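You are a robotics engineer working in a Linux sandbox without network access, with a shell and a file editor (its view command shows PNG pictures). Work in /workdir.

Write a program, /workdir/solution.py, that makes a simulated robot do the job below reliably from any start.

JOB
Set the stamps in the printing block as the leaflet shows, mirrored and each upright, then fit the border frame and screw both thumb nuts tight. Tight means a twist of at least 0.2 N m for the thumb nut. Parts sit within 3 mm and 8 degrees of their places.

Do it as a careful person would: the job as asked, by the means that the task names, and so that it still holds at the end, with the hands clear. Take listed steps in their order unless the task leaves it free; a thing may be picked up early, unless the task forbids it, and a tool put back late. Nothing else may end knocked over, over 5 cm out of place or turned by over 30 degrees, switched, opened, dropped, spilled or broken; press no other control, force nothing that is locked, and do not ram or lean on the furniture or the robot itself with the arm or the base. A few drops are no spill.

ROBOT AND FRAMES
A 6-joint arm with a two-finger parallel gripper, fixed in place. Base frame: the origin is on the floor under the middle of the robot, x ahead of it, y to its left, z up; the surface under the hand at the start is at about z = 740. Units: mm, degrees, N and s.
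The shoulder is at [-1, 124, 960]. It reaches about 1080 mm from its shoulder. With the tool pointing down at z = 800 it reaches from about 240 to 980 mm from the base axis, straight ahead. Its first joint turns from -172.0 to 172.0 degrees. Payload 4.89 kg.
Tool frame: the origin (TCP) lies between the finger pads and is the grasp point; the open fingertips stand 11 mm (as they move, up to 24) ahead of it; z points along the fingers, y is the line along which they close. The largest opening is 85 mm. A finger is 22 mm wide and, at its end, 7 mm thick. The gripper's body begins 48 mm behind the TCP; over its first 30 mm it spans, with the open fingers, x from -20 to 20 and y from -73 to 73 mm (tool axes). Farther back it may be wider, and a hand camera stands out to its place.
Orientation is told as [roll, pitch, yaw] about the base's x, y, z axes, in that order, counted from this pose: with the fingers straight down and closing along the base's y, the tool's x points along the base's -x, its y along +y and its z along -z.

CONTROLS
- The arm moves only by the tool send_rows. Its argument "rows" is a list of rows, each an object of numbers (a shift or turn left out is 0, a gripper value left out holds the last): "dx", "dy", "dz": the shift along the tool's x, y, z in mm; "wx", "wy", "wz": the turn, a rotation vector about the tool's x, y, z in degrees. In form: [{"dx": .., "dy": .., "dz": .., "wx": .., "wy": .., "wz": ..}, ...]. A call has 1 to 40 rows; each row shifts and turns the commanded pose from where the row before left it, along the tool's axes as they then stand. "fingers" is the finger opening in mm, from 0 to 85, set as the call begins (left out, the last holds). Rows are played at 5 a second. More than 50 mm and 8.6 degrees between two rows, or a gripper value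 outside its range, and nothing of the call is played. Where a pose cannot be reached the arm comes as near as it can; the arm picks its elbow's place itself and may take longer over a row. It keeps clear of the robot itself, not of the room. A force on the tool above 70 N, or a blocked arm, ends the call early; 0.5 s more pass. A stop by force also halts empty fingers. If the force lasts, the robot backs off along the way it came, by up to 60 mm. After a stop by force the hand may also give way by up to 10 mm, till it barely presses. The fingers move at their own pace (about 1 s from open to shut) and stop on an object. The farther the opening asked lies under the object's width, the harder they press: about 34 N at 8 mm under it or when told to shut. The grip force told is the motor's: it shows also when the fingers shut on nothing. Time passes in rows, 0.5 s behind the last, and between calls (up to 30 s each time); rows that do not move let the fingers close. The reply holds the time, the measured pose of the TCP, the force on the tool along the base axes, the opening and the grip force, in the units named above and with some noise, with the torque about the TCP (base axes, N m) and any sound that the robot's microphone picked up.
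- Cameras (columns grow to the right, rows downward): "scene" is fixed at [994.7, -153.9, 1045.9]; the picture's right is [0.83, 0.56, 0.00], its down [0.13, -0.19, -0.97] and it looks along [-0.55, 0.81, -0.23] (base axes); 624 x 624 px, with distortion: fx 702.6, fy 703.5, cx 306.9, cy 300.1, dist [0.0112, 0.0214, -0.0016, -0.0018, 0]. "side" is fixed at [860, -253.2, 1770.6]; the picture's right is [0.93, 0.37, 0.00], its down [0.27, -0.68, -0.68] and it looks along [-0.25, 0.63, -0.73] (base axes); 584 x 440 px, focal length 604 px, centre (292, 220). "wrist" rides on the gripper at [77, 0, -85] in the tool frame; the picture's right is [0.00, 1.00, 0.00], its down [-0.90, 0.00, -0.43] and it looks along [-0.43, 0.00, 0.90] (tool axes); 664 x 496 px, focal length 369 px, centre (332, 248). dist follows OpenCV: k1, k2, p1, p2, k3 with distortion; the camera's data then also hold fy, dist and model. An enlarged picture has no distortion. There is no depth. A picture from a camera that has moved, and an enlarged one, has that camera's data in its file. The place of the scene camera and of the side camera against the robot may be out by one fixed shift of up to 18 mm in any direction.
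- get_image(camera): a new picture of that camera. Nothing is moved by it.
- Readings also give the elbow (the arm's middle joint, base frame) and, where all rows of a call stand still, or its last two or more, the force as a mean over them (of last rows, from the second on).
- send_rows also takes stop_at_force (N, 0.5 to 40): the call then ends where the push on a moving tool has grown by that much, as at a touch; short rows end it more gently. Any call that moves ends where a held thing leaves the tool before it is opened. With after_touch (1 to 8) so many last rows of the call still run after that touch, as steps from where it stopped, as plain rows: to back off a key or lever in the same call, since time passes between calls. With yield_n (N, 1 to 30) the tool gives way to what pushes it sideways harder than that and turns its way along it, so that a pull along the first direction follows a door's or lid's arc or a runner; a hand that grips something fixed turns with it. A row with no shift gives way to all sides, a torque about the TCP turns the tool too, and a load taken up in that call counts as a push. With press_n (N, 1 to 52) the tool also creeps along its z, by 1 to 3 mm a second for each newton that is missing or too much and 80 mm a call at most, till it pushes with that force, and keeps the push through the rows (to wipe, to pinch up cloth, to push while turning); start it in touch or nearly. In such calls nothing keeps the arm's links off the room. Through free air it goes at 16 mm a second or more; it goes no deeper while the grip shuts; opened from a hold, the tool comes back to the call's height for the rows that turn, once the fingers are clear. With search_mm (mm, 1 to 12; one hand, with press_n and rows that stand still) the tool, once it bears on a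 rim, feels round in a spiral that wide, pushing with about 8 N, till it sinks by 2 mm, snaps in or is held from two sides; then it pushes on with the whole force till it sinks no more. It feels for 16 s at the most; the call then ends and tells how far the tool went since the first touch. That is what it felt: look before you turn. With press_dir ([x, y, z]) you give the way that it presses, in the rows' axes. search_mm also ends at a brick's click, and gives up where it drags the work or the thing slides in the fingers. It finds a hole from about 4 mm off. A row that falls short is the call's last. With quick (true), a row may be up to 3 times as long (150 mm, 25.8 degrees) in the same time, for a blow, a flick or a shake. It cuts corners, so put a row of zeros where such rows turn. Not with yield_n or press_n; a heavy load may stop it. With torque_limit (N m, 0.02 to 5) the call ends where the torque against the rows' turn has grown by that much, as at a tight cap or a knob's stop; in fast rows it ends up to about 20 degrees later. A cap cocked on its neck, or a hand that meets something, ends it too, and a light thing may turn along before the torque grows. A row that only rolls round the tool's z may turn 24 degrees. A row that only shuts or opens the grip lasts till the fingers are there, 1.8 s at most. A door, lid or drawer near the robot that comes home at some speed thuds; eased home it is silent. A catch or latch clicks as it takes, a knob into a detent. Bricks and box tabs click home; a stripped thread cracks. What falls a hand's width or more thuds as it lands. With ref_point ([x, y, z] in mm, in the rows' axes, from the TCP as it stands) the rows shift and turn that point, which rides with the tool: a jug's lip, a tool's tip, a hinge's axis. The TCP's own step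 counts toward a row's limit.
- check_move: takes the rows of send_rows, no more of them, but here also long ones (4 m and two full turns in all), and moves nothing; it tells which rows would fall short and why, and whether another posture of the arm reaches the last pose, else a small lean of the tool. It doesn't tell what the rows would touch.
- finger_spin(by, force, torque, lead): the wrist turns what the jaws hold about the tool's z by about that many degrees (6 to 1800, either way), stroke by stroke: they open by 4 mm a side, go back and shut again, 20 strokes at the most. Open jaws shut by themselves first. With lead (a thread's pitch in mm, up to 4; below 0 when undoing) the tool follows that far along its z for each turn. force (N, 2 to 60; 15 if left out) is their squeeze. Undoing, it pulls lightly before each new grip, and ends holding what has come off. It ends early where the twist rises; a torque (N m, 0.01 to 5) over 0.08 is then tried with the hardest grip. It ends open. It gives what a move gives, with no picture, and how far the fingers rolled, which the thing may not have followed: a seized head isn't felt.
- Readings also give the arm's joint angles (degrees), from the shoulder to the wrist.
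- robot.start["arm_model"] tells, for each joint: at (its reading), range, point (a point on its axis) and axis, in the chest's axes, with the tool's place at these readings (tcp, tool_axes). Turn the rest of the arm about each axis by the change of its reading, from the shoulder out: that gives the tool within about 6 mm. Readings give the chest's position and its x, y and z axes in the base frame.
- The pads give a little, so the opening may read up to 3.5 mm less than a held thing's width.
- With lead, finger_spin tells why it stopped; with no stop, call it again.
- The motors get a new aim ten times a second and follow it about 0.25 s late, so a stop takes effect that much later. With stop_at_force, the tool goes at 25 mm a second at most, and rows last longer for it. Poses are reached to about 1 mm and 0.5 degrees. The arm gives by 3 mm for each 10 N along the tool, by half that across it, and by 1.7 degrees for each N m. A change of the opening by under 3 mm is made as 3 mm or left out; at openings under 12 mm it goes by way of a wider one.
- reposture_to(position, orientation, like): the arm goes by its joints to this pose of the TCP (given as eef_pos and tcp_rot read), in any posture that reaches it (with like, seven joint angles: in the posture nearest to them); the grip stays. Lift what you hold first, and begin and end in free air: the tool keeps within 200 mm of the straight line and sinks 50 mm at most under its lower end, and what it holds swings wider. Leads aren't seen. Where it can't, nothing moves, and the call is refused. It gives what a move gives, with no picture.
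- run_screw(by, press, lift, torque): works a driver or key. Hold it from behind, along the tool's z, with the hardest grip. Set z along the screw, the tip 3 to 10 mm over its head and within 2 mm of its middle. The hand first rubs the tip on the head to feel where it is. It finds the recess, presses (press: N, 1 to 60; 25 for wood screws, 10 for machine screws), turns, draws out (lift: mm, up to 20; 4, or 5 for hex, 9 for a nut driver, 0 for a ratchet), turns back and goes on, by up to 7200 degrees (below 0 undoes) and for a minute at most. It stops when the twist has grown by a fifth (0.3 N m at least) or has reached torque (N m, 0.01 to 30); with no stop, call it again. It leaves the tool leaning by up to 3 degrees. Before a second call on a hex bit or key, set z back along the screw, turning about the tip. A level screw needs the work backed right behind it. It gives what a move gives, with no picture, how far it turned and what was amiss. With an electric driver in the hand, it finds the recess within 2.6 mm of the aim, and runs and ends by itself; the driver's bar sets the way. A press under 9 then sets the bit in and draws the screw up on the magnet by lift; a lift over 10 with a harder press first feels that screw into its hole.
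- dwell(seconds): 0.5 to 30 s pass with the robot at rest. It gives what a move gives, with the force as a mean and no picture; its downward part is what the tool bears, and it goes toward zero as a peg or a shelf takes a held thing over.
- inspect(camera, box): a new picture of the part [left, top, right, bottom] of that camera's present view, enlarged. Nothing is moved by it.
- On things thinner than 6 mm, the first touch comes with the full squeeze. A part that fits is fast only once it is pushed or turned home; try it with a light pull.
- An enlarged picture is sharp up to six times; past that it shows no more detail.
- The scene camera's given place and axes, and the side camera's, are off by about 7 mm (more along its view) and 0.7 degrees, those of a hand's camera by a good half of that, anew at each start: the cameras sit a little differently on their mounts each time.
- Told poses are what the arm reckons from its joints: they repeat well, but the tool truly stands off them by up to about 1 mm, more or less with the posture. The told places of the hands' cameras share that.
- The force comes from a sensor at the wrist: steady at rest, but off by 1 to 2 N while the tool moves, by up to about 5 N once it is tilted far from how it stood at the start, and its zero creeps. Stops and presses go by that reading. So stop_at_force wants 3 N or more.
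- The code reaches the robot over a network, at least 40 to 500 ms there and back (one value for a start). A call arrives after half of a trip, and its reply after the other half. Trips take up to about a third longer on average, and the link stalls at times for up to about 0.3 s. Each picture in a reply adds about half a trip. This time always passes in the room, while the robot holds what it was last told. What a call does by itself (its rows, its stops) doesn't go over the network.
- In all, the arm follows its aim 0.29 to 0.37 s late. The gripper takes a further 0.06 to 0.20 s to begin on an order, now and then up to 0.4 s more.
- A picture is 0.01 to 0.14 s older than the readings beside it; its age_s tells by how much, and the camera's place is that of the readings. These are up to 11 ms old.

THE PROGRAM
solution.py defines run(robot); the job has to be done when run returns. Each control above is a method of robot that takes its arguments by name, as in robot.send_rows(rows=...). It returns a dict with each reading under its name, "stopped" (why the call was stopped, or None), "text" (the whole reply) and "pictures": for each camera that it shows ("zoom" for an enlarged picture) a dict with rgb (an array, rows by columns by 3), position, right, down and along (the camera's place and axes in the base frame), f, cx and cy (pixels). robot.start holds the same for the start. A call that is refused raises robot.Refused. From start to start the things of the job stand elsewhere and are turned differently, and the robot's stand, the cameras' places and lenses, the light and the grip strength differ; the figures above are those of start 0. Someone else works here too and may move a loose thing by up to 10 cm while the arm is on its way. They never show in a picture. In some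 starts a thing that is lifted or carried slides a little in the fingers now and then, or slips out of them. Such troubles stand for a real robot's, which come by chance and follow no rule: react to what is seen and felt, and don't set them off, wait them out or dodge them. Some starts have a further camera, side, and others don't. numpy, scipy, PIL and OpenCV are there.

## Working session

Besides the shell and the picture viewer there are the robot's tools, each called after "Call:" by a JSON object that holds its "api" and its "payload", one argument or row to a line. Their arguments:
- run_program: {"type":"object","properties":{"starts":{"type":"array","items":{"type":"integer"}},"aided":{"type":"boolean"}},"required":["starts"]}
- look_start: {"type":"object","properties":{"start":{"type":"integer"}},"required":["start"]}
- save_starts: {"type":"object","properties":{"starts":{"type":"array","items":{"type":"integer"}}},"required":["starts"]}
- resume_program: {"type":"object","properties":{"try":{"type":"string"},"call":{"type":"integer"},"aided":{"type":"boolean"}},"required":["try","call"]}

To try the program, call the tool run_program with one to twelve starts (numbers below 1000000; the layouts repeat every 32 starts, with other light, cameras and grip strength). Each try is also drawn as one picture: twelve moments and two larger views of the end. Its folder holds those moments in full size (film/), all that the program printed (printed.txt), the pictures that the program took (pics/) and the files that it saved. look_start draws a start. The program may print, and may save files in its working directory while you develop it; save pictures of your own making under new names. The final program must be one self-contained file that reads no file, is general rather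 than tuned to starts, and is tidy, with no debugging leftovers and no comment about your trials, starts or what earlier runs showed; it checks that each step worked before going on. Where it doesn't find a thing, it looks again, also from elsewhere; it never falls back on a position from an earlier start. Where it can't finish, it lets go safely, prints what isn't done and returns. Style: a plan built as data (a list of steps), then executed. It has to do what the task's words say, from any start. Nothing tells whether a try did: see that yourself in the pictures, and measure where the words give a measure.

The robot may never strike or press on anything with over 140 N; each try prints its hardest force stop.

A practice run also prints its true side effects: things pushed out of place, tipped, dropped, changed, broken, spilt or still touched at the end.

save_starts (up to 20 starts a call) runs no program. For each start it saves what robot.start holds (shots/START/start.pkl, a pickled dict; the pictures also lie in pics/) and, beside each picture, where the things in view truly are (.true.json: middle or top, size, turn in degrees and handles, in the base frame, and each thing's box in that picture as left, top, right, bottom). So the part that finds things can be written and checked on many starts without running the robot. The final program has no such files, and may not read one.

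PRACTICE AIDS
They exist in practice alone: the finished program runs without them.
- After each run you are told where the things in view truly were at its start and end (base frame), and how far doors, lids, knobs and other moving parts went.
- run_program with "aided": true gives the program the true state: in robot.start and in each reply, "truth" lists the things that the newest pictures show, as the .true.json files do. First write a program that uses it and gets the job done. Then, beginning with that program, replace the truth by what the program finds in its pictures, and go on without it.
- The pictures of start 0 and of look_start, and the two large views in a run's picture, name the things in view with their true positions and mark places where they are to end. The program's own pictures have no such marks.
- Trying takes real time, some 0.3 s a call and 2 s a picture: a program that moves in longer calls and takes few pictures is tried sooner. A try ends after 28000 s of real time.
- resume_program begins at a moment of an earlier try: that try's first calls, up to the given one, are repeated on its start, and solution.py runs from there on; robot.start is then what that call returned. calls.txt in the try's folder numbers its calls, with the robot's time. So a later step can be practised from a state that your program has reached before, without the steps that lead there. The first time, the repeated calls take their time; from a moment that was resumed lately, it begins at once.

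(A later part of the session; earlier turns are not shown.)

```bash
cd /workdir; cat src/p5_bench.py src/p6_grasp.py
```

```text
# ---------------------------------------------------------------- what is known about the work

POSSIBLE, LIKELY, SURE, CERTAIN = 0.5, 0.62, 0.68, 0.8  # how well a part's shape fits its pictures


def is_among(point, things, distance):
    return any(np.linalg.norm((thing.at - point)[:2]) < distance for thing in things)


def is_at(part, pose):
    """Whether the part has this pose, within the tolerance of the job and some to spare."""
    distance, angle = apart(part.pose, pose)
    return distance < 2.5 and (angle_between(part.axis, pose[:3, 2]) if part.kind == "nut" else angle) < 7


class Bench:
    """Looks at the work and keeps track of where everything is."""

    def __init__(self, arm):
        self.arm, self.room, self.grey = arm, None, None
        self.block = self.frame = None
        self.parts = []  # stamps and nuts
        self.overview, self.scans = [], 0

    @property
    def things(self):
        return [thing for thing in (self.block, self.frame, *self.parts) if thing]

    @property
    def fitted(self):
        return [thing for thing in self.things if thing.step]

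    def others(self, thing):
        return [other for other in self.things if other is not thing]

    def forget(self, thing):
        self.parts = [part for part in self.parts if part is not thing]
        self.frame = None if thing is self.frame else self.frame

    def remember(self, thing):
        if thing.kind == "frame":
            self.frame = thing
        else:
            self.parts.append(thing)
        self.room.furnish(self.things)

    def sweep(self, rings, bearings):
        """Pictures from high up, all round the robot's front."""
        arm, base, views = self.arm, self.arm.linkage.base, []
        for k, (radius, lean) in enumerate(rings):
            for way in bearings[::1 - 2 * (k % 2)]:
                now = bearing(arm.aim[:3, 3] - base)
                for via in np.linspace(now, way, 2 + int(abs(way - now) / 31))[bool(views):]:
                    at = base * [1, 1, 0] + radius * level(via) + UP * (TABLE_HEIGHT + 300)
                    arm.travel(rigid(at, spin(UP * via) @ spin(EY * -lean) @ POINTING_DOWN), fingers=85)
                views.append(arm.view())
        return views

    def get_bearings(self):
        """Finds the block and the board under it."""
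        views = []
        for rings, bearings in ((((440, -3), (510, 23)), (85, 60, 35, 10)), (((500, 5),), (-70, -40, -10, 20, 50, 80, 110))):
            views += self.sweep(rings, bearings)
            pose, share = find_block(views, (350, 250), 800)
            if share > 0.25:
                self.block = Thing("block", BLOCK, pose)
                self.grey = np.median([view.sample(placed(pose, at_height(rectangle(95, 45), 0))[None])[0]
                                       for view in facing_views(views, self.block.at, 2)], (0, 1))
                board, share = find_board(views, Grid(self.block.at, 700, 4.0), self.grey, self.things)
                if share > 0.2:
                    self.arm.room = self.room = Room(board)
                    self.room.cloth = self.cloth_in(views)
                    self.room.furnish(self.things)
                    self.overview = views
                    return
        raise Trouble("the block and the board aren't to be seen")

    def cloth_in(self, views):
        grid = Grid(self.room.board[:3, 3], 680, 2.0)
        return find_cloth(views, grid, self.grey, self.room.table + 2).repeat(2, 0).repeat(2, 1)

    def calibrate(self):
        """Finds how the camera sits on the hand, from views of the block from many sides."""
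        out, views = bearing(self.block.at - self.arm.linkage.base), []
        for turn, side, aside, height in ((0, 180, 100, 310), (0, 180, 190, 190), (60, 240, 80, 215), (115, 280, 150, 200),
                                          (-60, 120, 80, 215), (-115, 80, 150, 200)):
            self.arm.face(self.block.at, aside * level(out + side) + UP * height, out + turn)
            views += [self.arm.view(), self.arm.close_up(self.block.at, 75)]
        pose, share = find_block(views, self.block.at, 260, calibrate=True)
        note("calibrated", share, tw(pose), tw(self.arm.lens.error))  #DEV
        if share < 0.68:
            raise Trouble("the block doesn't fit its pictures")
        self.block.pose = pose
        board, _ = find_board(self.overview + views[::2], Grid(self.block.at, 700, 4.0), self.grey, self.things)
        self.arm.room = self.room = Room(board)
        self.room.cloth = self.cloth_in(self.overview)
        self.room.furnish(self.things)

    def scan(self, attempt):
        """Detailed pictures of the whole board and the table round it, from other places at each attempt."""
        views, board, (width, height) = [], self.room.board, self.arm.picture_size
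        across, along = ((0, 0), (45, 60), (-45, -60))[attempt % 3]
        for k, x in enumerate(np.linspace(340, -340, 5) + along):
            for y in np.array((-170, -20, 130))[::1 - 2 * (k % 2)] + across:
                try:
                    self.arm.face(placed(board, (x, y, 0)), board[:3, :3] @ (0, -80, 320), bearing(board[:, 1]))
                except NoWay:
                    continue
                views += [self.arm.view((left, 0, left + width * 2 / 3, height * 2 / 3)) for left in (0, width / 3)]
        return views

    def loose(self, kind=None):
        return [part for part in self.parts if kind in (None, part.kind) and not part.step]

    def missing(self):
        """The kinds of parts of which some aren't accounted for."""
        counts = {"stamp": len(LETTERS), "nut": 2}
        return [kind for kind in counts if sum(part.kind == kind for part in self.parts) < counts[kind]]

    def over_block(self, points, margin=0.0):
        local = placed(inverse(self.block.pose), points)
        return (abs(local[..., :2]) < np.array(BLOCK_SIZE[:2]) / 2 + margin).all(-1)

    def stud_under(self, part):
        """The x of the stud that a nut sits on, if it does."""
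        x, y, _ = placed(inverse(self.block.pose), part.at)
        centred_on_it = math.hypot(abs(x) - STUD_X, y) < 3.5 and angle_between(part.axis, self.block.axis) < 12
        return math.copysign(STUD_X, x) if part.kind == "nut" and centred_on_it else None

    def floors(self, point):
        """The heights that a part near this point may rest at."""
        around = point + at_height(circle(20, corners=8), 0)
        heights, on_block = set(self.room.floor(around)), self.over_block(around)
        if on_block.any():
            x, y, _ = placed(inverse(self.block.pose), point)
            levels = [0, -POCKET_DEPTH] + [STAMP_TOP - STAMP_FOOT - POCKET_DEPTH] * bool(self.fitted)
            if math.hypot(abs(x) - STUD_X, y) < 25:
                levels = [0, TAB_THICK, (TAB_THICK + STUD_HEIGHT) / 2, STUD_HEIGHT - 1]
            heights = (set() if on_block.all() else heights) | {placed(self.block.pose, (x, y, z))[2] for z in levels}
        return sorted(heights)

    def identify(self, kinds, views, point, reach, askew, others):
        """The stamp or nut that fits best near the point, if any does, and how well."""
        best = None, 0.0
        for kind in kinds:
            for part in search_part(kind, views, point, reach, self.floors(point), others, askew):
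                share = settle_fit(part, views, others)
                clear = all(np.linalg.norm(part.at - other.at) > 16 for other in others if other in self.parts)
                if share > best[1] and clear and has_its_colour(part, views, self.grey):
                    best = part, share
        return best

    def close_views(self, point, offsets, half):
        views = []
        for offset in offsets:
            try:
                self.arm.face(point, offset)
            except NoWay:
                continue
            views.append(self.arm.close_up(point, half))
        if not views:
            raise Trouble("the camera can't get a view there")
        return views

    def study(self, part):
        """Looks closely at a stamp or nut from several sides. Tells whether it is really there."""
        out, others = bearing(part.at - self.arm.linkage.base), self.others(part)
        sides = [100 * level(out + 110), 20 * level(out + 180), 100 * level(out + 250)]
        if abs(part.axis[2]) < 0.7:
            sides = [130 * level(bearing(part.axis)), sides[1], -130 * level(bearing(part.axis))]
        views = self.close_views(part.at, [side + 165 * UP for side in sides], 32)
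        best = replace(part)
        best_share = settle_fit(best, views, others)
        for askew in (False, True):
            if best_share < CERTAIN:
                found, share = self.identify([part.kind], views, part.at, 14, askew, others)
                best, best_share = (found, share) if share > best_share else (best, best_share)
        note("study", part.kind, part.letter, "->", best.letter, best_share, best.at, angle_between(best.axis, UP), np.linalg.norm(best.at - part.at))  #DEV
        part.pose, part.shape, part.letter, part.studied = best.pose, best.shape, best.letter, True
        return best_share > LIKELY

    def pick_out_parts(self, views):
        """Goes through the places that look busy, ever more thoroughly, till all parts are found."""
        board = Thing("board", BOARD, self.room.board)
        grid, ruled_out = Grid(board.at, 540, 1.0), []
        within = self.room.is_open(grid.points(0), 170)
        cloth = self.room.cloth[self.room.grid.cells(grid.points(0))]
        bare = within & ~ndimage.binary_dilation(cloth, iterations=4)
        rim = within & ~ndimage.binary_erosion(cloth, iterations=25)
        for allowed, whole, count, askew in ((bare, True, 26, False), (bare, True, 12, False), (bare, True, 4, True),
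                                             (rim, False, 50, False), (rim, True, 8, True)):
            known = self.things + [board] if whole else self.parts + [board]
            for spot in busy_spots(views, grid, allowed, known, self.room.table + 17)[:count] if self.missing() else ():
                near = facing_views(views, spot, 5, 16)
                if not self.missing() or len(near) < 2 or is_among(spot, self.parts, 17):
                    continue
                part, share = self.identify(self.missing(), near, spot, 18, askew, self.things)
                if share > POSSIBLE: note("spot", part.kind, part.letter, share, part.at, angle_between(part.axis, UP))  #DEV
                if share > POSSIBLE and not is_among(part.at, ruled_out, 8):
                    (self.parts if share > SURE or self.study(part) else ruled_out).append(part)

    def refit_block(self, views, held=None):
        """Follows a small move of the block, by its own edges and by what is fitted to it. Tells whether it was seen."""
        members = [self.block, *self.fitted]
        shape = assembly([(thing.shape, inverse(self.block.pose) @ thing.pose) for thing in members])
        others = [thing for thing in (*self.things, held) if thing and thing not in members]
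        pose, share = refine(shape, self.block.pose, views, (5, 3, 2, 1.2, 0.8), (3, 3, 1, 0.6, 0.6, 2), others)
        note("block", share, tw(inverse(self.block.pose) @ pose))  #DEV
        if share > 0.45:
            self.move_block(pose)
        return share > 0.45

    def move_block(self, pose):
        move = pose @ inverse(self.block.pose)
        for thing in (self.block, *self.fitted):
            thing.pose = move @ thing.pose

    def sits_right(self, part, views):
        """Whether a fitted part shows at its seat."""
        seat = self.block.pose @ part.seat
        freedom = (2, 2, 2 if len(facing_views(views, seat[:3, 3], 3)) == 3 else 0.3, 1, 1, 4)
        pose, share = refine(part.shape, seat, views, (3, 2, 1.5, 1), freedom, self.others(part), seat[:3, :3])
        note("sits", part.kind, part.letter, share, tw(inverse(seat) @ pose))  #DEV
        part.pose = pose
        return share > 0.45 and is_at(part, seat)

    def views_of_block(self):
        """A wide view of the block, and enlarged ones of its ends and its middle."""
        views, axes = [], self.block.pose[:3, :3]
        for x, y in ((-55, 40), (55, 40), (0, -80)):
            views += self.close_views(placed(self.block.pose, (x, 0, 0)), [axes @ (-x, y, 210)], 95)
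        return [self.arm.view(), *views]

    def views_of_seat(self, part):
        """Close views of a fitted part's seat, from outside the block."""
        point = placed(self.block.pose, part.seat[:3, 3])
        outward = bearing(point - self.block.at + self.block.pose[:3, 0])
        offsets = [110 * level(outward + turn) + 155 * UP for turn in (-80, 0, 80)]
        return self.close_views(point, offsets, min(110, part.shape.radius + 28))

    def check_fitted(self):
        """Forgets the fitted parts that aren't at their seats. Tells whether all of them are."""
        views = self.views_of_block()
        if not self.refit_block(views):
            raise Trouble("the block is no longer where it was")
        astray = [part for part in self.fitted
                  if not (self.sits_right(part, views[1:]) or self.sits_right(part, self.views_of_seat(part)))]
        for part in astray:
            self.forget(part)
        return not astray

    def locate_frame(self, views):
        grid = Grid(self.room.board[:3, 3], 480, 2.0)
        allowed, self.frame = self.room.is_open(grid.points(0), 110), None
        for z in (self.room.board[2, 3], self.block.at[2], self.block.at[2] + STUD_HEIGHT):
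            pose, share = find_frame(views, grid, allowed, z)
            note("frame", share, tw(pose))  #DEV
            if share > 0.45:
                self.frame = Thing("frame", FRAME, pose)
                return

    def study_frame(self):
        """Looks closely at the loose frame. Tells whether it is really there."""
        out, frame = bearing(self.frame.at - self.arm.linkage.base), self.frame
        offsets = [aside * level(out + side) + 200 * UP for side, aside in ((110, 120), (180, 40), (250, 120))]
        views = self.close_views(frame.at, offsets, 110)
        frame.pose, share = refine(FRAME, frame.pose, views, (6, 4, 3, 2, 1.2), (6, 6, 3, 3, 3, 4), self.others(frame))
        note("study frame", share, tw(frame.pose))  #DEV
        return share > 0.45

    def is_still_there(self, part, views):
        near, trial = facing_views(views, part.at, 5, 16), replace(part)
        share = settle_fit(trial, near, self.others(part)) if near else 0.0
        return (share > POSSIBLE and trial.letter in (part.letter, None)) or self.study(part)

    def take_stock(self):
        """Looks over the whole board, keeps what is still where it was, and searches for the rest."""
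        for _ in range(2):
            views = self.scan(self.scans)
            self.scans += 1
            self.room.cloth = self.cloth_in(self.overview + views)
            if not self.refit_block(facing_views(views, self.block.at, 6)):
                pose, share = find_block(views, self.block.at, 330)
                if share < 0.25:
                    raise Trouble("the block isn't to be seen")
                self.move_block(pose)
            if self.fitted:
                self.check_fitted()
            if self.frame not in self.fitted:
                self.locate_frame(views)
            self.room.furnish(self.things)
            for part in self.loose():
                if not self.is_still_there(part, views):
                    self.forget(part)
            self.pick_out_parts(views)
            self.room.furnish(self.things)
            if self.frame and not self.missing():
                return

# ---------------------------------------------------------------- choosing grasps

HOVER = 50.0  # the hand looks from this far above a grasp, and sinks from there
GRIP_WIDTH = {"stamp": STAMP_SIDE, "nut": 2 * NUT_KNURL, "frame": WALL_THICK}
GRIP_PATCH = {"stamp": (0.0, 7.0, 9.0), "nut": (NUT_TOP / 2, 2.5, 3.5)}  # height, half width, half height


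@dataclass
class Grasp:
    tool: np.ndarray  # in the part's frame
    opening: float
    cost: float


def tool_at(part, tips, closing, ahead):
    """The tool's pose with the middle of the fingertips at a point, all in the part's frame."""
    axes = np.array([np.cross(closing, ahead), closing, ahead]).T
    return rigid(tips - ahead * fingertip(GRIP_WIDTH[part.kind]), axes)


def seatings(part, seat):
    """The poses in which the part is equally right at its seat."""
    step = SYMMETRY.get(part.letter or part.kind, 360)
    return [seat @ rigid(rotation=spin(UP * angle)) for angle in range(0, 360, step)]


def closing_lines(part):
    """The roughly level directions, in the part's frame, along which the fingers can close on it."""
    up = part.pose[2, :3]
    first, step = (bearing(up) + 90, 30) if part.kind == "nut" else (0, 90)
    lines = [level(first + angle) for angle in range(0, 360, step)]
    least = min(abs(line @ up) for line in lines)
    return [line for line in lines if abs(line @ up) < least + 0.35]


def straight_grasps(part):
    """The grasps along the part's axis, by which it can be fitted."""
    opening = GRIP_WIDTH[part.kind] + 10
    if part.kind == "frame":  # on a long wall, so that the camera is over a short one
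        return [Grasp(tool_at(part, np.array([-x * closing[1], y, 5.0]), closing, -UP), opening, x / 3)
                for x in (14, 30, 50) for y in (-WALL_Y, WALL_Y) for closing in (EY, -EY)]
    return [Grasp(tool_at(part, UP * (part.kind == "nut"), closing, -UP), opening, 0.0) for closing in closing_lines(part)]


def slanted_grasps(part, turns=range(-180, 180, 10), depths=(4, 2, 0, -2, -4), asides=(0, -4, 4, -8, 8)):
    """Grasps on a stamp or nut, turned from the straight ones about the line of closing."""
    (height, half_width, half_height), up = GRIP_PATCH[part.kind], part.pose[2, :3]
    patch = np.array(list(itertools.product(np.linspace(-1, 1, 7), repeat=2))) * (half_width, half_height)
    for closing, turn in itertools.product(closing_lines(part), turns):
        ahead = spin(closing * turn) @ -UP
        across, tilt = np.cross(closing, ahead), angle_between(ahead, -up)
        points = patch @ [np.cross(closing, UP), UP]
        for depth, aside in itertools.product(depths, asides) if tilt < 58 else ():
            cover = np.mean((points @ ahead < depth) & (abs(points @ across - aside) < 11))
            tool = tool_at(part, UP * height + depth * ahead + aside * across, closing, ahead)
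            cost = 45 * (1 - cover ** 0.7) + tilt / 10 + abs(aside) / 4 + 30 * abs(closing @ up)
            for gap, dearer in ((10, 0), (6, 5)) if cover > 0.28 else ():
                yield Grasp(tool, GRIP_WIDTH[part.kind] + gap + 2 * (part.kind == "nut"), cost + dearer)


class Planner:
    """Works out how to take a part, and where to set it down if it has to be turned or freed first."""

    def __init__(self, arm):
        self.arm = arm
        self.failures = []  # tool poses at which a grasp went wrong

    def crowding(self, tool, opening):
        """What it costs to have the hand at this pose: nothing where there is room to spare."""
        linkage, room = self.arm.linkage, self.arm.room
        if min(linkage.leeway(tool), linkage.leeway(shifted(tool, UP * HOVER))) < 4:
            return np.inf
        if room.depth(np.vstack([placed(tool, BODY_POINTS), linkage.points(tool)]), 10) > -4:
            return np.inf
        fingers = placed(tool, np.vstack([finger_points(round(opening)), finger_points(2)]))
        repeats = sum(distance < 12 and angle < 18 for distance, angle in (apart(tool, other) for other in self.failures))
        return (8 * max(0.0, room.depth(fingers, 0) + 1.5) + 2 * np.clip(room.depth(fingers, 2) + 1, 0, 6)
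                + np.clip(room.depth(fingers, 4) + 1, 0, 6) + 25 * repeats)

    def seat_cost(self, part, tool, block):
        """What it costs to fit the part with the tool at this pose in the block's frame."""
        cost = self.crowding(block @ tool, GRIP_WIDTH[part.kind] + 4)
        if part.kind == "nut":  # leave the last joint room for the first turn
            return cost + abs(self.arm.linkage.roll(block @ tool) + 150) / 5
        if part.kind == "stamp":  # the fingers close across the row, the camera is over its empty end
            return np.inf if abs(tool[1, 1]) < 0.9 else cost + 10 * (tool[0, 0] < 0)
        return cost

    def fitting(self, part, seat, block):
        """A grasp by which the part can be fitted as it lies, and its pose on the block; or None."""
        seats, choices = seatings(part, seat), []
        for grasp in straight_grasps(part) if part.axis[2] > 0.85 else ():
            cost = grasp.cost + self.crowding(part.pose @ grasp.tool, grasp.opening)
            if cost < (80 if part.kind == "frame" else 15):
                choices += [(cost + self.seat_cost(part, pose @ grasp.tool, block), grasp, pose) for pose in seats]
        cost, *choice = min(choices, key=lambda choice: choice[0], default=[np.inf])
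        return choice if np.isfinite(cost) else None

    def next_cost(self, part):
        """What it would cost to take the part on from where it is to be set down."""
        if part.axis[2] > 0.7:
            grasps = [grasp for grasp in straight_grasps(part) if part.kind == "nut" or abs(grasp.tool[1, 1]) > 0.9]
            grasps = grasps[:3] if part.kind == "nut" else grasps
            return max(self.crowding(part.pose @ grasp.tool, grasp.opening) for grasp in grasps)
        grasps = slanted_grasps(part, (-40, 40), (2, -2), (0,))
        return min((self.crowding(part.pose @ grasp.tool, grasp.opening) for grasp in grasps), default=np.inf)

    def resting_place(self, part, grasp, down, spots, limit):
        """The cheapest pose under a limit to set the part down in, with this side of it down."""
        rest = swing(down, -UP) if down[2] < 0.9 else spin(EX * 180)
        lift, best = (part.shape.corners @ down).max(), (limit, None)
        drop = max(0.0, (placed(grasp.tool, finger_points(round(grasp.opening))) @ down).max() + 2 - lift)
        if drop > 5 or (placed(grasp.tool, BODY_POINTS) @ down).max() > lift - 4:
            return best
        before = self.arm.linkage.roll(part.pose @ grasp.tool)
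        for spot_cost, spot in spots:
            for yaw in range(0, 360, 30) if spot_cost + drop < best[0] - 2 else ():
                pose = rigid(spot + UP * lift, spin(UP * yaw) @ rest)
                tool = shifted(pose @ grasp.tool, UP * drop)
                cost = spot_cost + drop + abs(self.arm.linkage.roll(tool) - before) / 60
                if cost < best[0]:
                    cost += self.crowding(tool, GRIP_WIDTH[part.kind] + 8)
                if cost < best[0]:
                    cost += min(30, self.next_cost(replace(part, pose=pose)))
                if cost < best[0]:
                    best = cost, pose
        return best

    def shifting(self, part):
        """A grasp and a pose in a free place, as near to upright as one move can bring the part."""
        spots = self.arm.room.free_spots(self.arm.linkage.base, part.at)
        spots, options = [(cost - spots[0][0], spot) for cost, spot in spots], []
        for grasp in slanted_grasps(part):
            side = np.cross(grasp.tool[:3, 1], UP)
            for down, dearer in ((-UP, 0), (side, 45), (-side, 45), (UP, 100)):
                tilt = angle_between(grasp.tool[:3, 2], down)
                options += [(grasp.cost + dearer + tilt / 10, grasp, down)] if tilt < 58 else []
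        best = 250.0, None, None
        for cost, grasp, down in sorted(options, key=lambda option: option[0]):
            if cost > best[0] - 2:
                break
            cost += self.crowding(part.pose @ grasp.tool, grasp.opening)
            if cost < best[0] - 2:
                more, pose = self.resting_place(part, grasp, down, spots, best[0] - cost)
                best = best if pose is None else (cost + more, grasp, pose)
        if best[1] is None:
            raise Trouble(f"there is no room to take the {part.kind}")
        note("shift", part.kind, part.letter, best[0], "tilt", angle_between((part.pose @ best[1].tool)[:3, 2], -UP), angle_between((best[2] @ best[1].tool)[:3, 2], -UP), "to", best[2][:3, 3], angle_between(best[2][:3, 2], UP), "open", best[1].opening)  #DEV
        return best[1:]
```

```bash
cd /workdir; cat src/p7_work.py; cut -c1-150 src/glyphs.txt | head -12; ls runs runs/020_start6 runs/020_start6/film
```

```text
# ---------------------------------------------------------------- handling the parts

# Gaps above its seat at which a part is clear of all on the block, begins to go in, and counts as in;
# and the force that it may be pushed in with.
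Fit = collections.namedtuple("Fit", "clear entry slack push")
FITS = {"stamp": Fit(STAMP_TOP - STAMP_FOOT + 11, POCKET_DEPTH, 3, 9), "frame": Fit(28, STUD_HEIGHT, 3, 3.5),
        "nut": Fit(25, STUD_HEIGHT - TAB_THICK, STUD_HEIGHT - TAB_THICK + 1.5, 3.5)}
NUDGES = ((0, 0), (0, 0), (1.1, 0), (-1.1, 0), (0, 1.1), (0, -1.1))
NUT_OPENING, NUT_STROKE = 2 * NUT_KNURL + 8, 50.0


class Worker:
    """Does the steps of the plan; each of them checks its result and raises Trouble if it isn't right."""

    def __init__(self, robot):
        self.arm = Arm(robot)
        self.bench, self.planner = Bench(self.arm), Planner(self.arm)
        self.held = self.hold = None  # the part in the hand, and its pose in the tool frame
        self.origin = None  # where the tool took it
        self.finished = set()

    def is_done(self, step):
        return step in self.finished if step.seat is None else any(thing.step is step for thing in self.bench.things)

    # ---- taking and letting go

    def pick(self, part, grasp):
        arm, bench, width = self.arm, self.bench, GRIP_WIDTH[part.kind]
        goal = part.pose @ grasp.tool
        way = HOVER * unit(UP - goal[:3, 1] * goal[2, 1])
        arm.travel(shifted(goal, way), fingers=grasp.opening)
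        view = arm.close_up(part.at, part.shape.radius + 10)
        pose, share = refine(part.shape, part.pose, [view], (3, 2, 1.5, 1), (2, 2, 0.2, 0.2, 0.2, 3), bench.others(part))
        note("hover", part.kind, part.letter, share, pose[:3, 3] - part.at, apart(pose, part.pose)[1])  #DEV
        self.planner.failures.append(goal)
        if share < 0.45:
            raise Trouble(f"the {part.kind} is no longer where it was")
        goal = arm.as_read(pose @ grasp.tool, view)
        arm.settle(shifted(goal, way))
        if arm.feel(-way, step=2.5):
            note("blocked", arm.pose[:3, 3] - goal[:3, 3], arm.reading["force"])  #DEV
            if np.linalg.norm(arm.pose[:3, 3] - goal[:3, 3]) > 3:
                arm.back_off(way)
                raise Trouble(f"the fingers met something on their way to the {part.kind}")
            arm.back_off(way / HOVER * 1.2)
        else:
            arm.settle(goal)
        self.origin, self.hold = arm.pose, inverse(arm.pose) @ goal @ inverse(grasp.tool)
        arm.grip(0)
        note("grip", arm.opening, arm.reading["grip_force"], arm.reading["force"], tw(inverse(goal) @ arm.pose))  #DEV
        if abs(arm.opening - width) > 2.5:
            self.release(grasp.opening, way)
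            raise Trouble(f"the fingers didn't close properly on the {part.kind}")
        if arm.feel(way * 0.12, step=2, force=10) and arm.opening > width - 2.5:
            self.release(grasp.opening, way)
            raise Trouble(f"the {part.kind} is stuck")
        self.planner.failures.pop()
        self.held, arm.load = part, placed(self.hold, surface_points(part.shape, 5))
        bench.forget(part)
        arm.back_off(way * 0.6)
        self.check_grip()

    def still_holds(self):
        return self.held is not None and self.arm.opening > GRIP_WIDTH[self.held.kind] - 3.5

    def check_grip(self):
        if not self.still_holds():
            raise Trouble(f"the {self.held.kind} slipped out of the fingers")

    def look_at_hold(self):
        """Measures how the part lies in the fingers, where it may have slid."""
        self.check_grip()
        arm, part, others = self.arm, self.held, self.bench.things
        view = arm.close_up(placed(arm.pose, self.hold[:3, 3]), part.shape.radius + 8)
        axes, expected = view.tool[:3, :3], view.tool @ self.hold
        pose, share = refine(part.shape, expected, [view], (3, 2, 1.5, 1, 1), (3, 0.5, 1, 1, 5, 1), others, axes)
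        if share < 0.7:
            guesses = [twisted(shifted(expected, -UP * slide), np.array([x, 0, 0, 0, pitch, 0]), axes)
                       for slide in range(0, 13, 3) for x in (-3, 0, 3) for pitch in (-14, 0, 14)]
            fits = [refine(part.shape, guess, [view], (3, 2, 1.5, 1, 1), (3, 0.5, 2, 1, 8, 1), others, axes)
                    for guess in guesses]
            pose, share = max([(pose, share + 0.1), *fits], key=lambda fit: fit[1])
        note("hold", part.kind, part.letter, share, axes.T @ (pose - expected)[:3, 3], axes.T @ spin_of(pose[:3, :3] @ expected[:3, :3].T), arm.opening)  #DEV
        if share < 0.45:
            raise Trouble(f"the {part.kind} doesn't lie in the fingers as it should")
        self.hold = inverse(view.tool) @ pose

    def release(self, opening, way):
        self.arm.grip(opening)
        self.held, self.arm.load = None, np.zeros((0, 3))
        self.arm.back_off(way)

    def lower(self, goal):
        """Brings the tool down on a pose till what it holds touches. Returns by how much it fell short."""
        self.arm.travel(shifted(goal, UP * 35))
        if not self.arm.feel(UP * -29, step=2.5):
            self.arm.feel(UP * -11)
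        self.check_grip()
        note("lowered", self.arm.pose[:3, 3] - goal[:3, 3], self.arm.reading["force"], self.arm.reading["stopped"])  #DEV
        return self.arm.pose[2, 3] - goal[2, 3]

    def set_down(self, pose):
        arm, part = self.arm, self.held
        arm.travel(shifted(pose @ inverse(self.hold), UP * 35))
        self.look_at_hold()
        if self.lower(pose @ inverse(self.hold)) > 10:
            raise Trouble(f"something is in the way where the {part.kind} was to be set down")
        self.ease()
        self.release(GRIP_WIDTH[part.kind] + 8, UP * HOVER)
        part.pose = pose
        self.bench.remember(part)

    def ease(self):
        """Takes the push off what the hand has set down."""
        self.arm.follow([shifted(self.arm.aim, UP * 0.8)])

    def recover(self):
        """Puts back whatever is still in the hand, and gets the hand clear."""
        arm, part = self.arm, self.held
        if self.still_holds():
            with contextlib.suppress(Trouble):
                arm.back_off(UP * 30)
                self.lower(self.origin)
        if part:
            self.release(GRIP_WIDTH[part.kind] + 8, UP * HOVER)
        elif arm.shortfall(arm.pose, arm.opening) > 0:
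            arm.back_off(UP * HOVER)

    # ---- bringing a part to its place

    def seating_reached(self, part, step):
        """The step's seat as the part lies at it, if it does; a nut need only be on its stud."""
        if (part.kind, part.letter) != (step.kind, step.letter):
            return None
        if part.kind == "nut":
            return step.seat if self.bench.stud_under(part) == step.seat[0, 3] else None
        return next((seat for seat in seatings(part, step.seat) if is_at(part, self.bench.block.pose @ seat)), None)

    def candidate(self, step):
        """The part to deal with next: one at the step's seat, one in the way on the block, or one that may suit."""
        bench = self.bench
        loose = [part for part in bench.loose() if not bench.stud_under(part)]
        seated = [part for part in bench.loose() if self.seating_reached(part, step) is not None]
        strays = [part for part in loose if bench.over_block(part.at, 5)]
        alike = [part for part in (*loose, bench.frame) if part and part.kind == step.kind]
        suitable = [part for part in alike if part.letter in (step.letter, None)]
        letters = [part.letter for part in bench.parts]
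        misread = [part for part in alike if letters.count(part.letter) > LETTERS.count(part.letter)
                   and not (part.studied and part.axis[2] > 0.85)]
        if not (choices := seated or strays or suitable or misread):
            raise Trouble(f"no {step.kind} for this step is to be seen")
        return min(choices, key=lambda part: (part.letter != step.letter, -round(part.axis[2], 1)))

    def fetch(self, step):
        """Takes the step's part, after turning it upright if need be, unless it lies at its seat already.

        Returns the part and the pose that it is to have on the block.
        """
        bench = self.bench
        for _ in range(20):
            part = self.candidate(step)
            if not (bench.study_frame() if part.kind == "frame" else bench.study(part)):
                bench.forget(part)
                raise Trouble(f"the {part.kind} is no longer where it was")
            if part is not self.candidate(step):
                continue
            bench.room.furnish(bench.others(part))
            if (seat := self.seating_reached(part, step)) is not None:
                bench.forget(part)
                return part, seat
            if (part.kind, part.letter) == (step.kind, step.letter):
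                if choice := self.planner.fitting(part, step.seat, bench.block.pose):
                    self.pick(part, choice[0])
                    return part, choice[1]
            if part.kind == "frame":
                raise Trouble("there is no room to take the frame")
            grasp, pose = self.planner.shifting(part)
            self.pick(part, grasp)
            self.set_down(pose)
        raise Trouble(f"the {step.kind} can't be brought into a fit grasp")

    def tool_over(self, seat, gap):
        """The tool's pose with the held part so far above a pose on the block."""
        return self.bench.block.pose @ shifted(seat, UP * gap) @ inverse(self.hold)

    def line_up(self, seat, gap):
        """Looks at the block, and brings the held part exactly over its seat."""
        view = self.arm.view()
        if not self.bench.refit_block([view], replace(self.held, pose=view.tool @ self.hold)):
            raise Trouble("the block is no longer where it was")
        goal = self.arm.as_read(self.tool_over(seat, gap), view)
        note("line up", gap, tw(inverse(self.arm.pose) @ goal))  #DEV
        if angle_between(goal[:3, 2], -self.bench.block.axis) > 7:
            raise Trouble(f"the {self.held.kind} has slid in the fingers")
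        self.arm.settle(goal)
        note("  settled", tw(inverse(self.arm.pose) @ goal))  #DEV

    def insert(self, seat):
        """Lowers the held part into its seat."""
        arm, block, fit = self.arm, self.bench.block, FITS[self.held.kind]
        near = fit.entry + 3
        arm.travel(self.tool_over(seat, fit.clear))
        for x, y in NUDGES:
            self.look_at_hold()
            self.line_up(seat, fit.clear)
            if not arm.feel(block.axis * (near - fit.clear), step=2.5):
                self.line_up(shifted(seat, (x, y, 0)), near)
                start = arm.pose[:3, 3]
                if not arm.feel(block.axis * -7, force=fit.push):
                    arm.feel(block.axis * (6 - near), force=3.5)
                self.check_grip()
                gap = near + (arm.pose[:3, 3] - start) @ block.axis
                note("inserted", gap, arm.reading["force"], arm.reading["stopped"])  #DEV
                if gap < fit.slack:
                    return
            else: note("met", arm.reading["force"], arm.pose[:3, 3] - self.tool_over(seat, 0)[:3, 3])  #DEV
            arm.back_off(block.axis * ((self.tool_over(seat, fit.clear) - arm.pose)[:3, 3] @ block.axis))
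        raise Trouble(f"the {self.held.kind} doesn't go into its place")

    def confirm(self, part, step, seat, views):
        """Counts the part as fitted if the views, a wide one first, show it at its seat."""
        bench = self.bench
        part.pose, part.seat = bench.block.pose @ seat, seat
        if not (bench.refit_block(views, part) and bench.sits_right(part, views[1:])):
            raise Trouble(f"the {part.kind} doesn't sit in its place")
        part.step = step
        bench.remember(part)

    # ---- the steps

    def find_work(self, step):
        self.bench.get_bearings()
        self.bench.calibrate()
        self.bench.take_stock()

    def set_stamp(self, step):
        (stamp, seat), block = self.fetch(step), self.bench.block
        if self.held:
            self.insert(seat)
            self.release(STAMP_SIDE + 6, block.axis * 45)
        self.confirm(stamp, step, seat, [self.arm.view(), self.arm.close_up(placed(block.pose, seat[:3, 3]), 25)])

    def fit_frame(self, step):
        frame, seat = self.fetch(step)
        if self.held:
            self.insert(seat)
            self.release(WALL_THICK + 5, self.bench.block.axis * 45)
        self.confirm(frame, step, seat, self.bench.views_of_block())

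    def screw_nut(self, step):
        (nut, seat), arm, block = self.fetch(step), self.arm, self.bench.block
        nut.seat = seat
        if self.held:
            self.start_thread(seat)
        else:
            above = placed(block.pose, seat[:3, 3] + UP * 70)
            arm.travel(arm.linkage.pose(above, -block.axis, 0), fingers=NUT_OPENING)
        self.run_down(seat)
        self.tighten(seat)
        self.confirm(nut, step, seat, [arm.view(), *self.bench.views_of_seat(nut)])

    def turn_nut(self, by, step, pitch=0.0, centre=(0, 0, 0)):
        """Turns the hand clockwise about a point in it, sinking by the pitch for each turn, till the nut is tight."""
        arm = self.arm
        axis = rigid(placed(arm.pose, centre), self.bench.block.pose[:3, :3])
        angles = np.linspace(0, by, 1 + math.ceil(abs(by) / step))[1:]
        arm.follow([axis @ rigid(UP * -pitch * angle / 360, spin(UP * -angle)) @ inverse(axis) @ arm.aim
                    for angle in angles], torque_limit=TIGHT)

    def start_thread(self, seat):
        """Sets the nut on its stud and lets go of it only after a first turn, once it resists a light pull."""
        arm, block = self.arm, self.bench.block
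        for _ in range(3):
            self.insert(seat)
            turn = min(320, 160 - arm.linkage.roll(arm.pose))
            self.turn_nut(turn, 8, THREAD_PITCH, self.hold[:3, 3])
            note("started", turn, arm.reading["stopped"], arm.reading["force"], arm.opening)  #DEV
            caught = arm.feel(block.axis * 3.5, step=0.6, force=3)
            self.check_grip()
            if caught:
                note("caught", arm.reading["force"])  #DEV
                arm.grip(NUT_OPENING)
                self.held, arm.load = None, np.zeros((0, 3))
                return
            note("not caught", arm.reading["force"])  #DEV
            self.turn_nut(-turn, 8, THREAD_PITCH, self.hold[:3, 3])
            arm.back_off(block.axis * 15)
        raise Trouble("the nut doesn't catch the thread")

    def centre_on_stud(self, seat, height, rotation=None):
        """Brings the open fingers round the nut, with their tips at this height above the block."""
        arm, block = self.arm, self.bench.block
        view = arm.view()
        self.bench.refit_block([view])
        at = placed(block.pose, (*seat[:2, 3], height + fingertip(2 * NUT_KNURL)))
        rotation = swing(view.tool[:3, 2], -block.axis) @ view.tool[:3, :3] if rotation is None else rotation
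        arm.settle(arm.as_read(rigid(at, rotation), view))

    def run_down(self, seat):
        """Spins the nut down to the frame, with the fingertips just above the frame's wall."""
        for _ in range(2):
            self.centre_on_stud(seat, FRAME_HEIGHT + 0.8)
            self.arm.spin_fingers(by=900, force=20, lead=0.2)
            note("spin", self.arm.reading["stopped"], self.arm.reading.get("fingers rolled"), self.arm.opening, self.arm.reading["moment"], self.arm.linkage.roll(self.arm.pose))  #DEV
            if self.arm.reading["stopped"]:
                return

    def tighten(self, seat):
        """Grips the whole head, in short strokes clear of the frame's wall, till it holds the torque twice running."""
        arm, block, held_tight = self.arm, self.bench.block, 0
        arm.back_off(block.axis * 12)
        arm.grip(NUT_OPENING)
        turns = [block.pose[:3, :3] @ spin(UP * (side + NUT_STROKE / 2)) @ POINTING_DOWN for side in (0, 180)]
        rotation = min(turns, key=lambda turn: abs(arm.linkage.roll(rigid(arm.pose[:3, 3], turn)) + NUT_STROKE / 2))
        self.centre_on_stud(seat, FRAME_HEIGHT + 10, rotation)
        self.centre_on_stud(seat, FRAME_HEIGHT - 3, rotation)
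        start = arm.aim
        for _ in range(30):
            arm.grip(0)
            if abs(arm.opening - 2 * NUT_KNURL) > 2.5:
                self.release(NUT_OPENING, block.axis * 45)
                raise Trouble("the nut isn't between the fingers")
            self.turn_nut(NUT_STROKE, 1.25)
            note("twist", apart(arm.pose, start)[1], arm.opening, arm.reading["moment"], arm.reading["stopped"])  #DEV
            held_tight = held_tight + 1 if "torque" in (arm.reading["stopped"] or "") else 0
            if held_tight == 2:
                return self.release(NUT_OPENING, block.axis * 45)
            arm.grip(NUT_OPENING)
            arm.settle(start)
        raise Trouble("the nut doesn't get tight")

    def inspect(self, step):
        if not self.bench.check_fitted():
            raise Trouble("a part doesn't sit in its place")

    def withdraw(self):
        """Leaves the hand empty, open and high above the work."""
        self.recover()
        with contextlib.suppress(Trouble):
            self.arm.travel(shifted(self.arm.aim, UP * max(0.0, TABLE_HEIGHT + 250 - self.arm.aim[2, 3])), fingers=85)


# ---------------------------------------------------------------- the plan

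@dataclass(eq=False)
class Step:
    name: str
    action: callable
    kind: str = None
    letter: str = None
    seat: np.ndarray = None  # where its part is to end, in the block's frame


def make_plan():
    plan = [Step("find the block and the parts", Worker.find_work)]
    plan += [Step(f"set the stamp {letter} in row {row + 1}, pocket {column + 1}", Worker.set_stamp, "stamp", letter,
                  rigid((*pocket_centre(row, column), -POCKET_DEPTH - STAMP_FOOT)))
             for row, letters in enumerate(LEAFLET) for column, letter in enumerate(letters)]
    plan += [Step("check the stamps", Worker.inspect), Step("fit the border frame", Worker.fit_frame, "frame", seat=rigid())]
    plan += [Step(f"screw the {side} thumb nut tight", Worker.screw_nut, "nut", seat=rigid((x, 0, TAB_THICK - NUT_FOOT)))
             for side, x in (("left", -STUD_X), ("right", STUD_X))]
    return plan + [Step("check the finished block", Worker.inspect)]


TRIES_PER_STEP = 4


def run(robot):
    robot = _Counted(robot)  #DEV
    plan, worker, tries, troubled = make_plan(), Worker(robot), collections.Counter(), False
    _state["arm"] = worker.arm  #DEV
    if "_restore" in globals(): _restore(worker, plan)  #DEV
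    while (step := next((step for step in plan if not worker.is_done(step)), None)) and tries[step] < TRIES_PER_STEP:
        try:
            if troubled:
                worker.recover()
                if worker.is_done(plan[0]):
                    worker.bench.take_stock()
                troubled = False
                continue
            note("STEP", step.name); _save(worker, plan)  #DEV
            tries[step] += 1
            step.action(worker, step)
            worker.finished.add(step)
        except (Trouble, robot.Refused) as trouble:
            print(f"{step.name}: {trouble}")
            note("TROUBLE", trouble)  #DEV
            tries[step] += troubled
            troubled = True
    worker.withdraw()
    undone = [step.name for step in plan if not worker.is_done(step)]
    print("Not done: " + "; ".join(undone) if undone else "All steps are done.")
    note("END cpu", _time.process_time())  #DEV


class _Counted:  #DEV
    def __init__(s, r): s.r = r  #DEV
    def __getattr__(s, k):  #DEV
        v = getattr(s.r, k)  #DEV
        if k in ("start", "Refused"): return v  #DEV
        def f(**a): _state["calls"] += 1; return v(**a)  #DEV
        return f  #DEV
def _save(w, plan):  #DEV
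    import pickle; b = w.bench  #DEV
    if b.room is None: return  #DEV
    T = [(t.kind, t.pose, t.letter, plan.index(t.step) if t.step else None, t.seat) for t in b.things]  #DEV
    with open("states.pkl", "ab") as o: pickle.dump(dict(call=_state["calls"], things=T, lens=w.arm.lens.error, grey=b.grey, board=b.room.board, cloth=np.packbits(b.room.cloth[::2, ::2]), linkage=w.arm.linkage.__dict__, focal=w.arm.focal), o)  #DEV
# Outlines of the mirrored letters: x y pairs in tenths of a millimetre, a slash between rings.
GLYPHS = {
    "*": "7 28 12 44 12 62 7 72 2 76 -2 76 -7 72 -12 55 -10 33 -2 24 / 31 16 46 28 55 42 56 50 54 54 42 55 24 42 16 "
         "28 15 21 18 16 / -15 20 -16 28 -24 42 -42 55 -54 54 -56 50 -56 44 -46 28 -30 16 -18 16 / 34 -10 56 -12 72 "
         "-7 76 -2 76 2 72 7 64 11 44 12 28 7 24 -2 / -72 -7 -64 -11 -44 -12 -28 -7 -24 2 -34 10 -56 12 -72 7 -76 2 "
         "-76 -2 / 10 -14 16 -8 18 0 14 10 8 16 0 18 -10 14 -16 8 -18 0 -14 -10 -8 -16 0 -18 / 56 -50 56 -44 46 -28 "
         "30 -16 18 -16 15 -20 16 -28 24 -42 42 -55 54 -54 / -42 -55 -24 -42 -16 -28 -15 -21 -18 -16 -31 -16 -46 -28 "
         "-55 -42 -56 -50 -54 -54 / 2 -76 7 -72 12 -55 10 -33 2 -24 -7 -28 -12 -44 -12 -62 -7 -72 -2 -76",
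    "A": "71 -58 62 -53 16 66 -15 66 -60 -50 -70 -56 -70 -66 -12 -66 -11 -56 -22 -53 -22 -46 -13 -24 32 -24 34 -26 "
         "42 -52 28 -56 30 -66 69 -66 / -4 4 6 32 10 36 26 -8 -6 -8",
    "D": "-40 -57 -18 -65 66 -64 65 -55 53 -52 51 -50 51 48 53 52 66 56 66 66 -9 66 -31 62 -46 54 -54 46 -61 33 -66 "
         "12 -64 -20 -54 -46 / -21 -42 -27 -30 -30 -12 -28 20 -22 38 -16 44 -2 50 12 52 16 50 16 -48 13 -51 -6 -51",
runs:
002_start1
004_start0
005_start0
006_start0
007_start0
008_start0
009_start0
010_start0
011_start1
011_start10
011_start13
011_start14
011_start19
011_start24
011_start29
011_start3
011_start31
011_start4
011_start7
011_start9
012_start0
013_start15
013_start24
013_start4
013_start9
014_start0
015_start0
016_start1
016_start13
016_start19
016_start29
016_start4
016_start9
017_start19
018_start19
019_start10
019_start11
019_start12
019_start14
019_start15
019_start19
019_start2
019_start3
019_start5
019_start6
019_start7
019_start8
020_start10
020_start12
020_start16
020_start17
020_start18
020_start20
020_start21
020_start22
020_start3
020_start5
020_start6
020_start7

runs/020_start6:
calls.txt
film
film.png
log.txt
pics
printed.txt
solution.py
states.pkl

runs/020_start6/film:
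00_0s.png
01_55s.png
02_107s.png
03_212s.png
04_327s.png
05_503s.png
06_767s.png
07_946s.png
08_1173s.png
09_1445s.png
10_1780s.png
11_2219s.png
```

View /workdir/runs/020_start6/film.png

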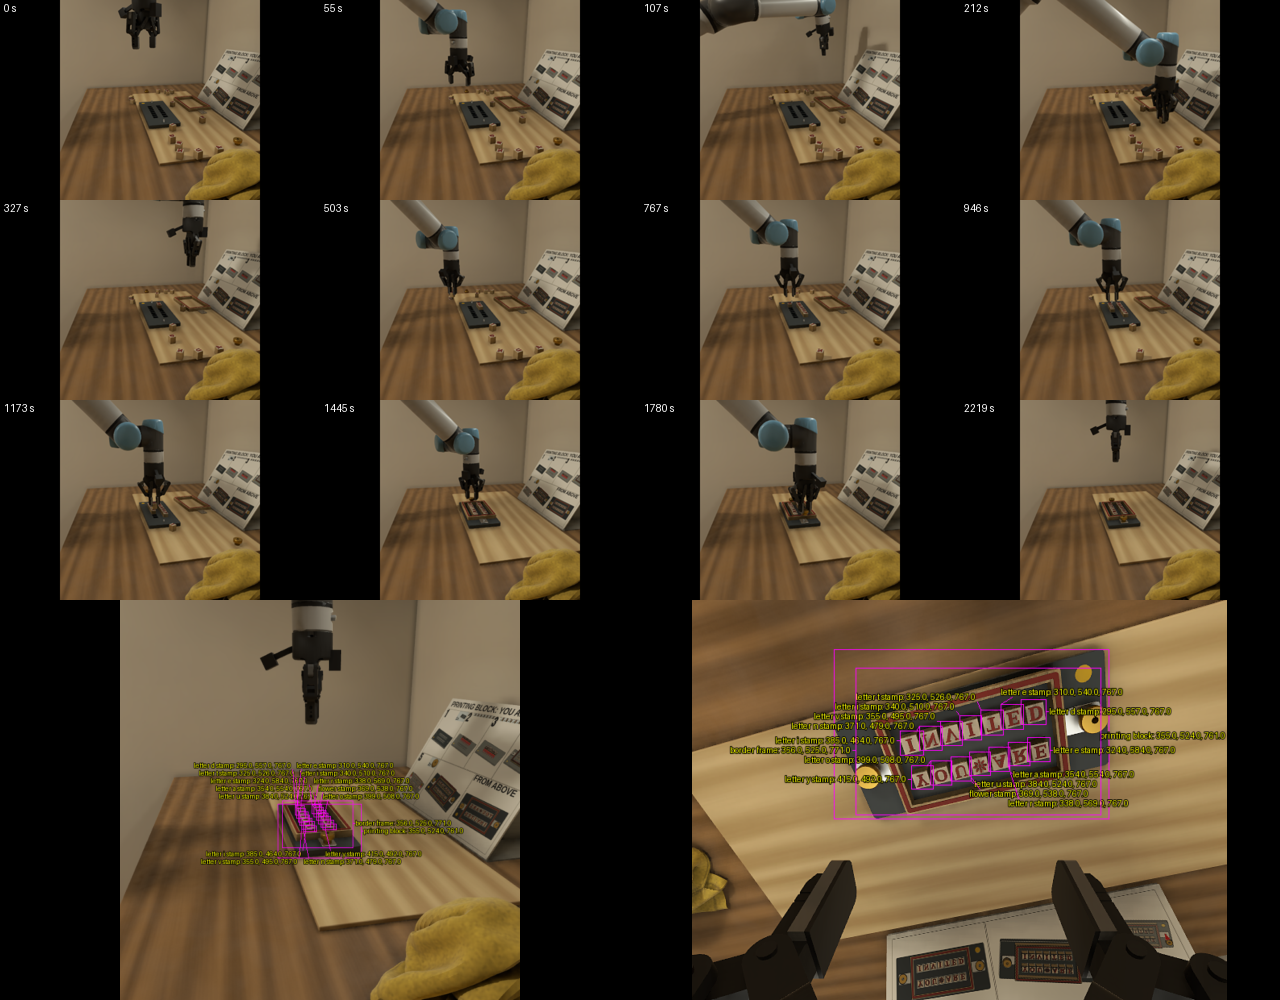

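```bash
cd /workdir; for r in 6 20 16 18 22; do echo == $r; grep -n -B4 -A1 TROUBLE runs/020_start$r/log.txt | cut -c1-190; done
```

```text
== 6
53-292s #171 block 0.89 [-0.  -0.1  0.  -0.1 -0.1 -0. ]
54-292s #171 sits stamp R 0.97 [ 0.3 -0.1  0.  -0.2 -0.3  0.3]
55-292s #171 STEP set the stamp A in row 1, pocket 3
56-300s #177 study stamp A -> None 0.05 [361.3 651.4 760.2] 179.96 0.60
57:300s #177 TROUBLE the stamp is no longer where it was
58-349s #222 block 0.80 [-0.2  0.2  0.2  0.2 -0.  -0. ]
--
200-966s #582 hover stamp A 0.99 [ 0.4 -0.   0. ] 0.07
201-982s #591 grip 18.00 37.20 [-0.5, -0.5, -0.4] [-0.4  0.2 -0.1  0.1  0.3 -0.2]
202-990s #595 hold stamp A 0.98 [-0.1  0.1 -0.1] [ 0.1  0.4 -0.2] 18.00
203-998s #598 lowered [-0.1  1.2 -0.5] [0.5, 0.7, 0.5] stopped in row 10: the force on the tool changed by as much as was asked; the commanded pose now lies on the row's line, as far along a
204:1003s #601 TROUBLE no stamp for this step is to be seen
205-1048s #646 block 0.72 [-0.1  0.5 -0.4  0.2 -0.   0. ]
--
361-1819s #997   settled [ 0.4 -0.2 -0.1 -0.3 -0.   0.1]
362-1822s #998 inserted 6.00 [-0.6, -0.3, -0.7] stopped in row 6: the force on the tool changed by as much as was asked; the commanded pose now lies on the row's line, as far along as the to
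363-1830s #999 started 281.05 None [-0.3, -1.0, -0.3] 26.50
364-1832s #1000 not caught [-0.4, -0.9, -1.1]
365:1841s #1002 TROUBLE the nut doesn't catch the thread
366-1853s #1006 lowered [-1.1 -1.2  0.4] [-0.7, -1.4, -0.8] stopped in row 8: the force on the tool changed by as much as was asked; the commanded pose now lies on the row's line, as far alo
== 20
24-152s #99 STEP set the stamp E in row 1, pocket 1
25-159s #105 study stamp E -> E 1.08 [576.5 703.4 760.1] 0.11 0.23
26-165s #107 hover stamp E 0.99 [ 0.7 -0.6 -0. ] 0.02
27-179s #115 grip 0.00 26.70 [0.8, -0.5, -0.3] [ 0.   0.6  0.1 -0.2  0.1 -0.1]
28:183s #117 TROUBLE the fingers didn't close properly on the stamp
29-222s #162 block 0.83 [ 0.1  0.1  0.2 -0.1  0.   0. ]
--
164-775s #510 lowered [-0.5  0.2  0.6] [-0.4, -0.4, 1.7] stopped in row 7: the force on the tool changed by as much as was asked; the commanded pose now lies on the row's line, as far along 
165-785s #519 study stamp E -> E 1.07 [626.7 520.6 760.1] 0.01 0.89
166-792s #521 hover stamp E 0.99 [-0.3  0.5 -0. ] 0.08
167-807s #531 grip 18.00 32.50 [0.9, 0.5, 0.7] [-0.9 -0.2 -0.7 -0.   0.4 -0. ]
168:813s #534 TROUBLE the hand stopped on its way (stopped in row 6: the held thing left the tool; the commanded pose is now the measured one)
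169-854s #581 block 0.68 [ 0.  -0.   0.1  0.1 -0.1  0. ]
--
238-1113s #740 hover stamp A 0.70 [ 0.2 -0.5 -0. ] 0.02
239-1122s #744 grip 18.00 32.70 [0.5, -0.9, 2.2] [ 0.5  0.1  0.   0.2 -0.1 -0.2]
240-1129s #748 hold stamp A 0.73 [-0.1 -0.3  0.4] [ 0.1 -0.2 -0.4] 18.00
241-1136s #751 lowered [-0.2  0.   0.5] [4.6, 0.9, -1.2] stopped in row 8: the force on the tool changed by as much as was asked; the commanded pose now lies on the row's line, as far along 
242:1141s #754 TROUBLE no stamp for this step is to be seen
243-1178s #799 block 0.66 [-0.4 -0.1 -0.   0.5 -0.2 -0. ]
== 16
218-1016s #641 STEP set the stamp N in row 2, pocket 6
219-1025s #647 study stamp N -> N 1.05 [792.4 468.6 760.4] 0.07 0.72
220-1027s #649 hover stamp N 0.96 [-0.2 -0.2  0.1] 0.18
221-1042s #658 grip 0.00 23.10 [0.4, 0.3, 1.0] [-0.1 -0.5 -0.6  0.3 -0.  -0.1]
222:1046s #660 TROUBLE the fingers didn't close properly on the stamp
223-1092s #705 block 0.61 [-0.4 -0.2 -0.7 -0.5 -0.  -0. ]
== 18
67-307s #204 STEP set the stamp * in row 1, pocket 4
68-314s #210 study stamp * -> * 1.05 [129.3 676.5 760.2] 0.06 0.24
69-318s #212 hover stamp * 0.97 [0.4 0.3 0. ] 0.04
70-327s #216 grip 0.00 34.90 [0.2, -0.2, -0.4] [-0.  -0.  -0.4  0.1 -0.2 -0.1]
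71:332s #218 TROUBLE the fingers didn't close properly on the stamp
72-370s #263 block 0.79 [-0.2 -0.3 -0.4  0.3 -0.3 -0. ]
== 22
234-954s #642 STEP set the stamp I in row 2, pocket 7
235-961s #648 study stamp I -> I 1.07 [348.1 806.3 760. ] 0.04 0.62
236-964s #650 hover stamp I 0.98 [0.2 0.4 0. ] 0.09
237-973s #654 grip 18.10 34.80 [0.1, 1.2, 0.5] [-0.   0.2 -0.1 -0.1  0.1  0.1]
238:979s #657 TROUBLE the hand stopped on its way (stopped in row 7: the held thing left the tool; the commanded pose is now the measured one)
239-1027s #704 block 0.71 [ 0.3  0.4 -0.1  0.2 -0.   0.1]
```

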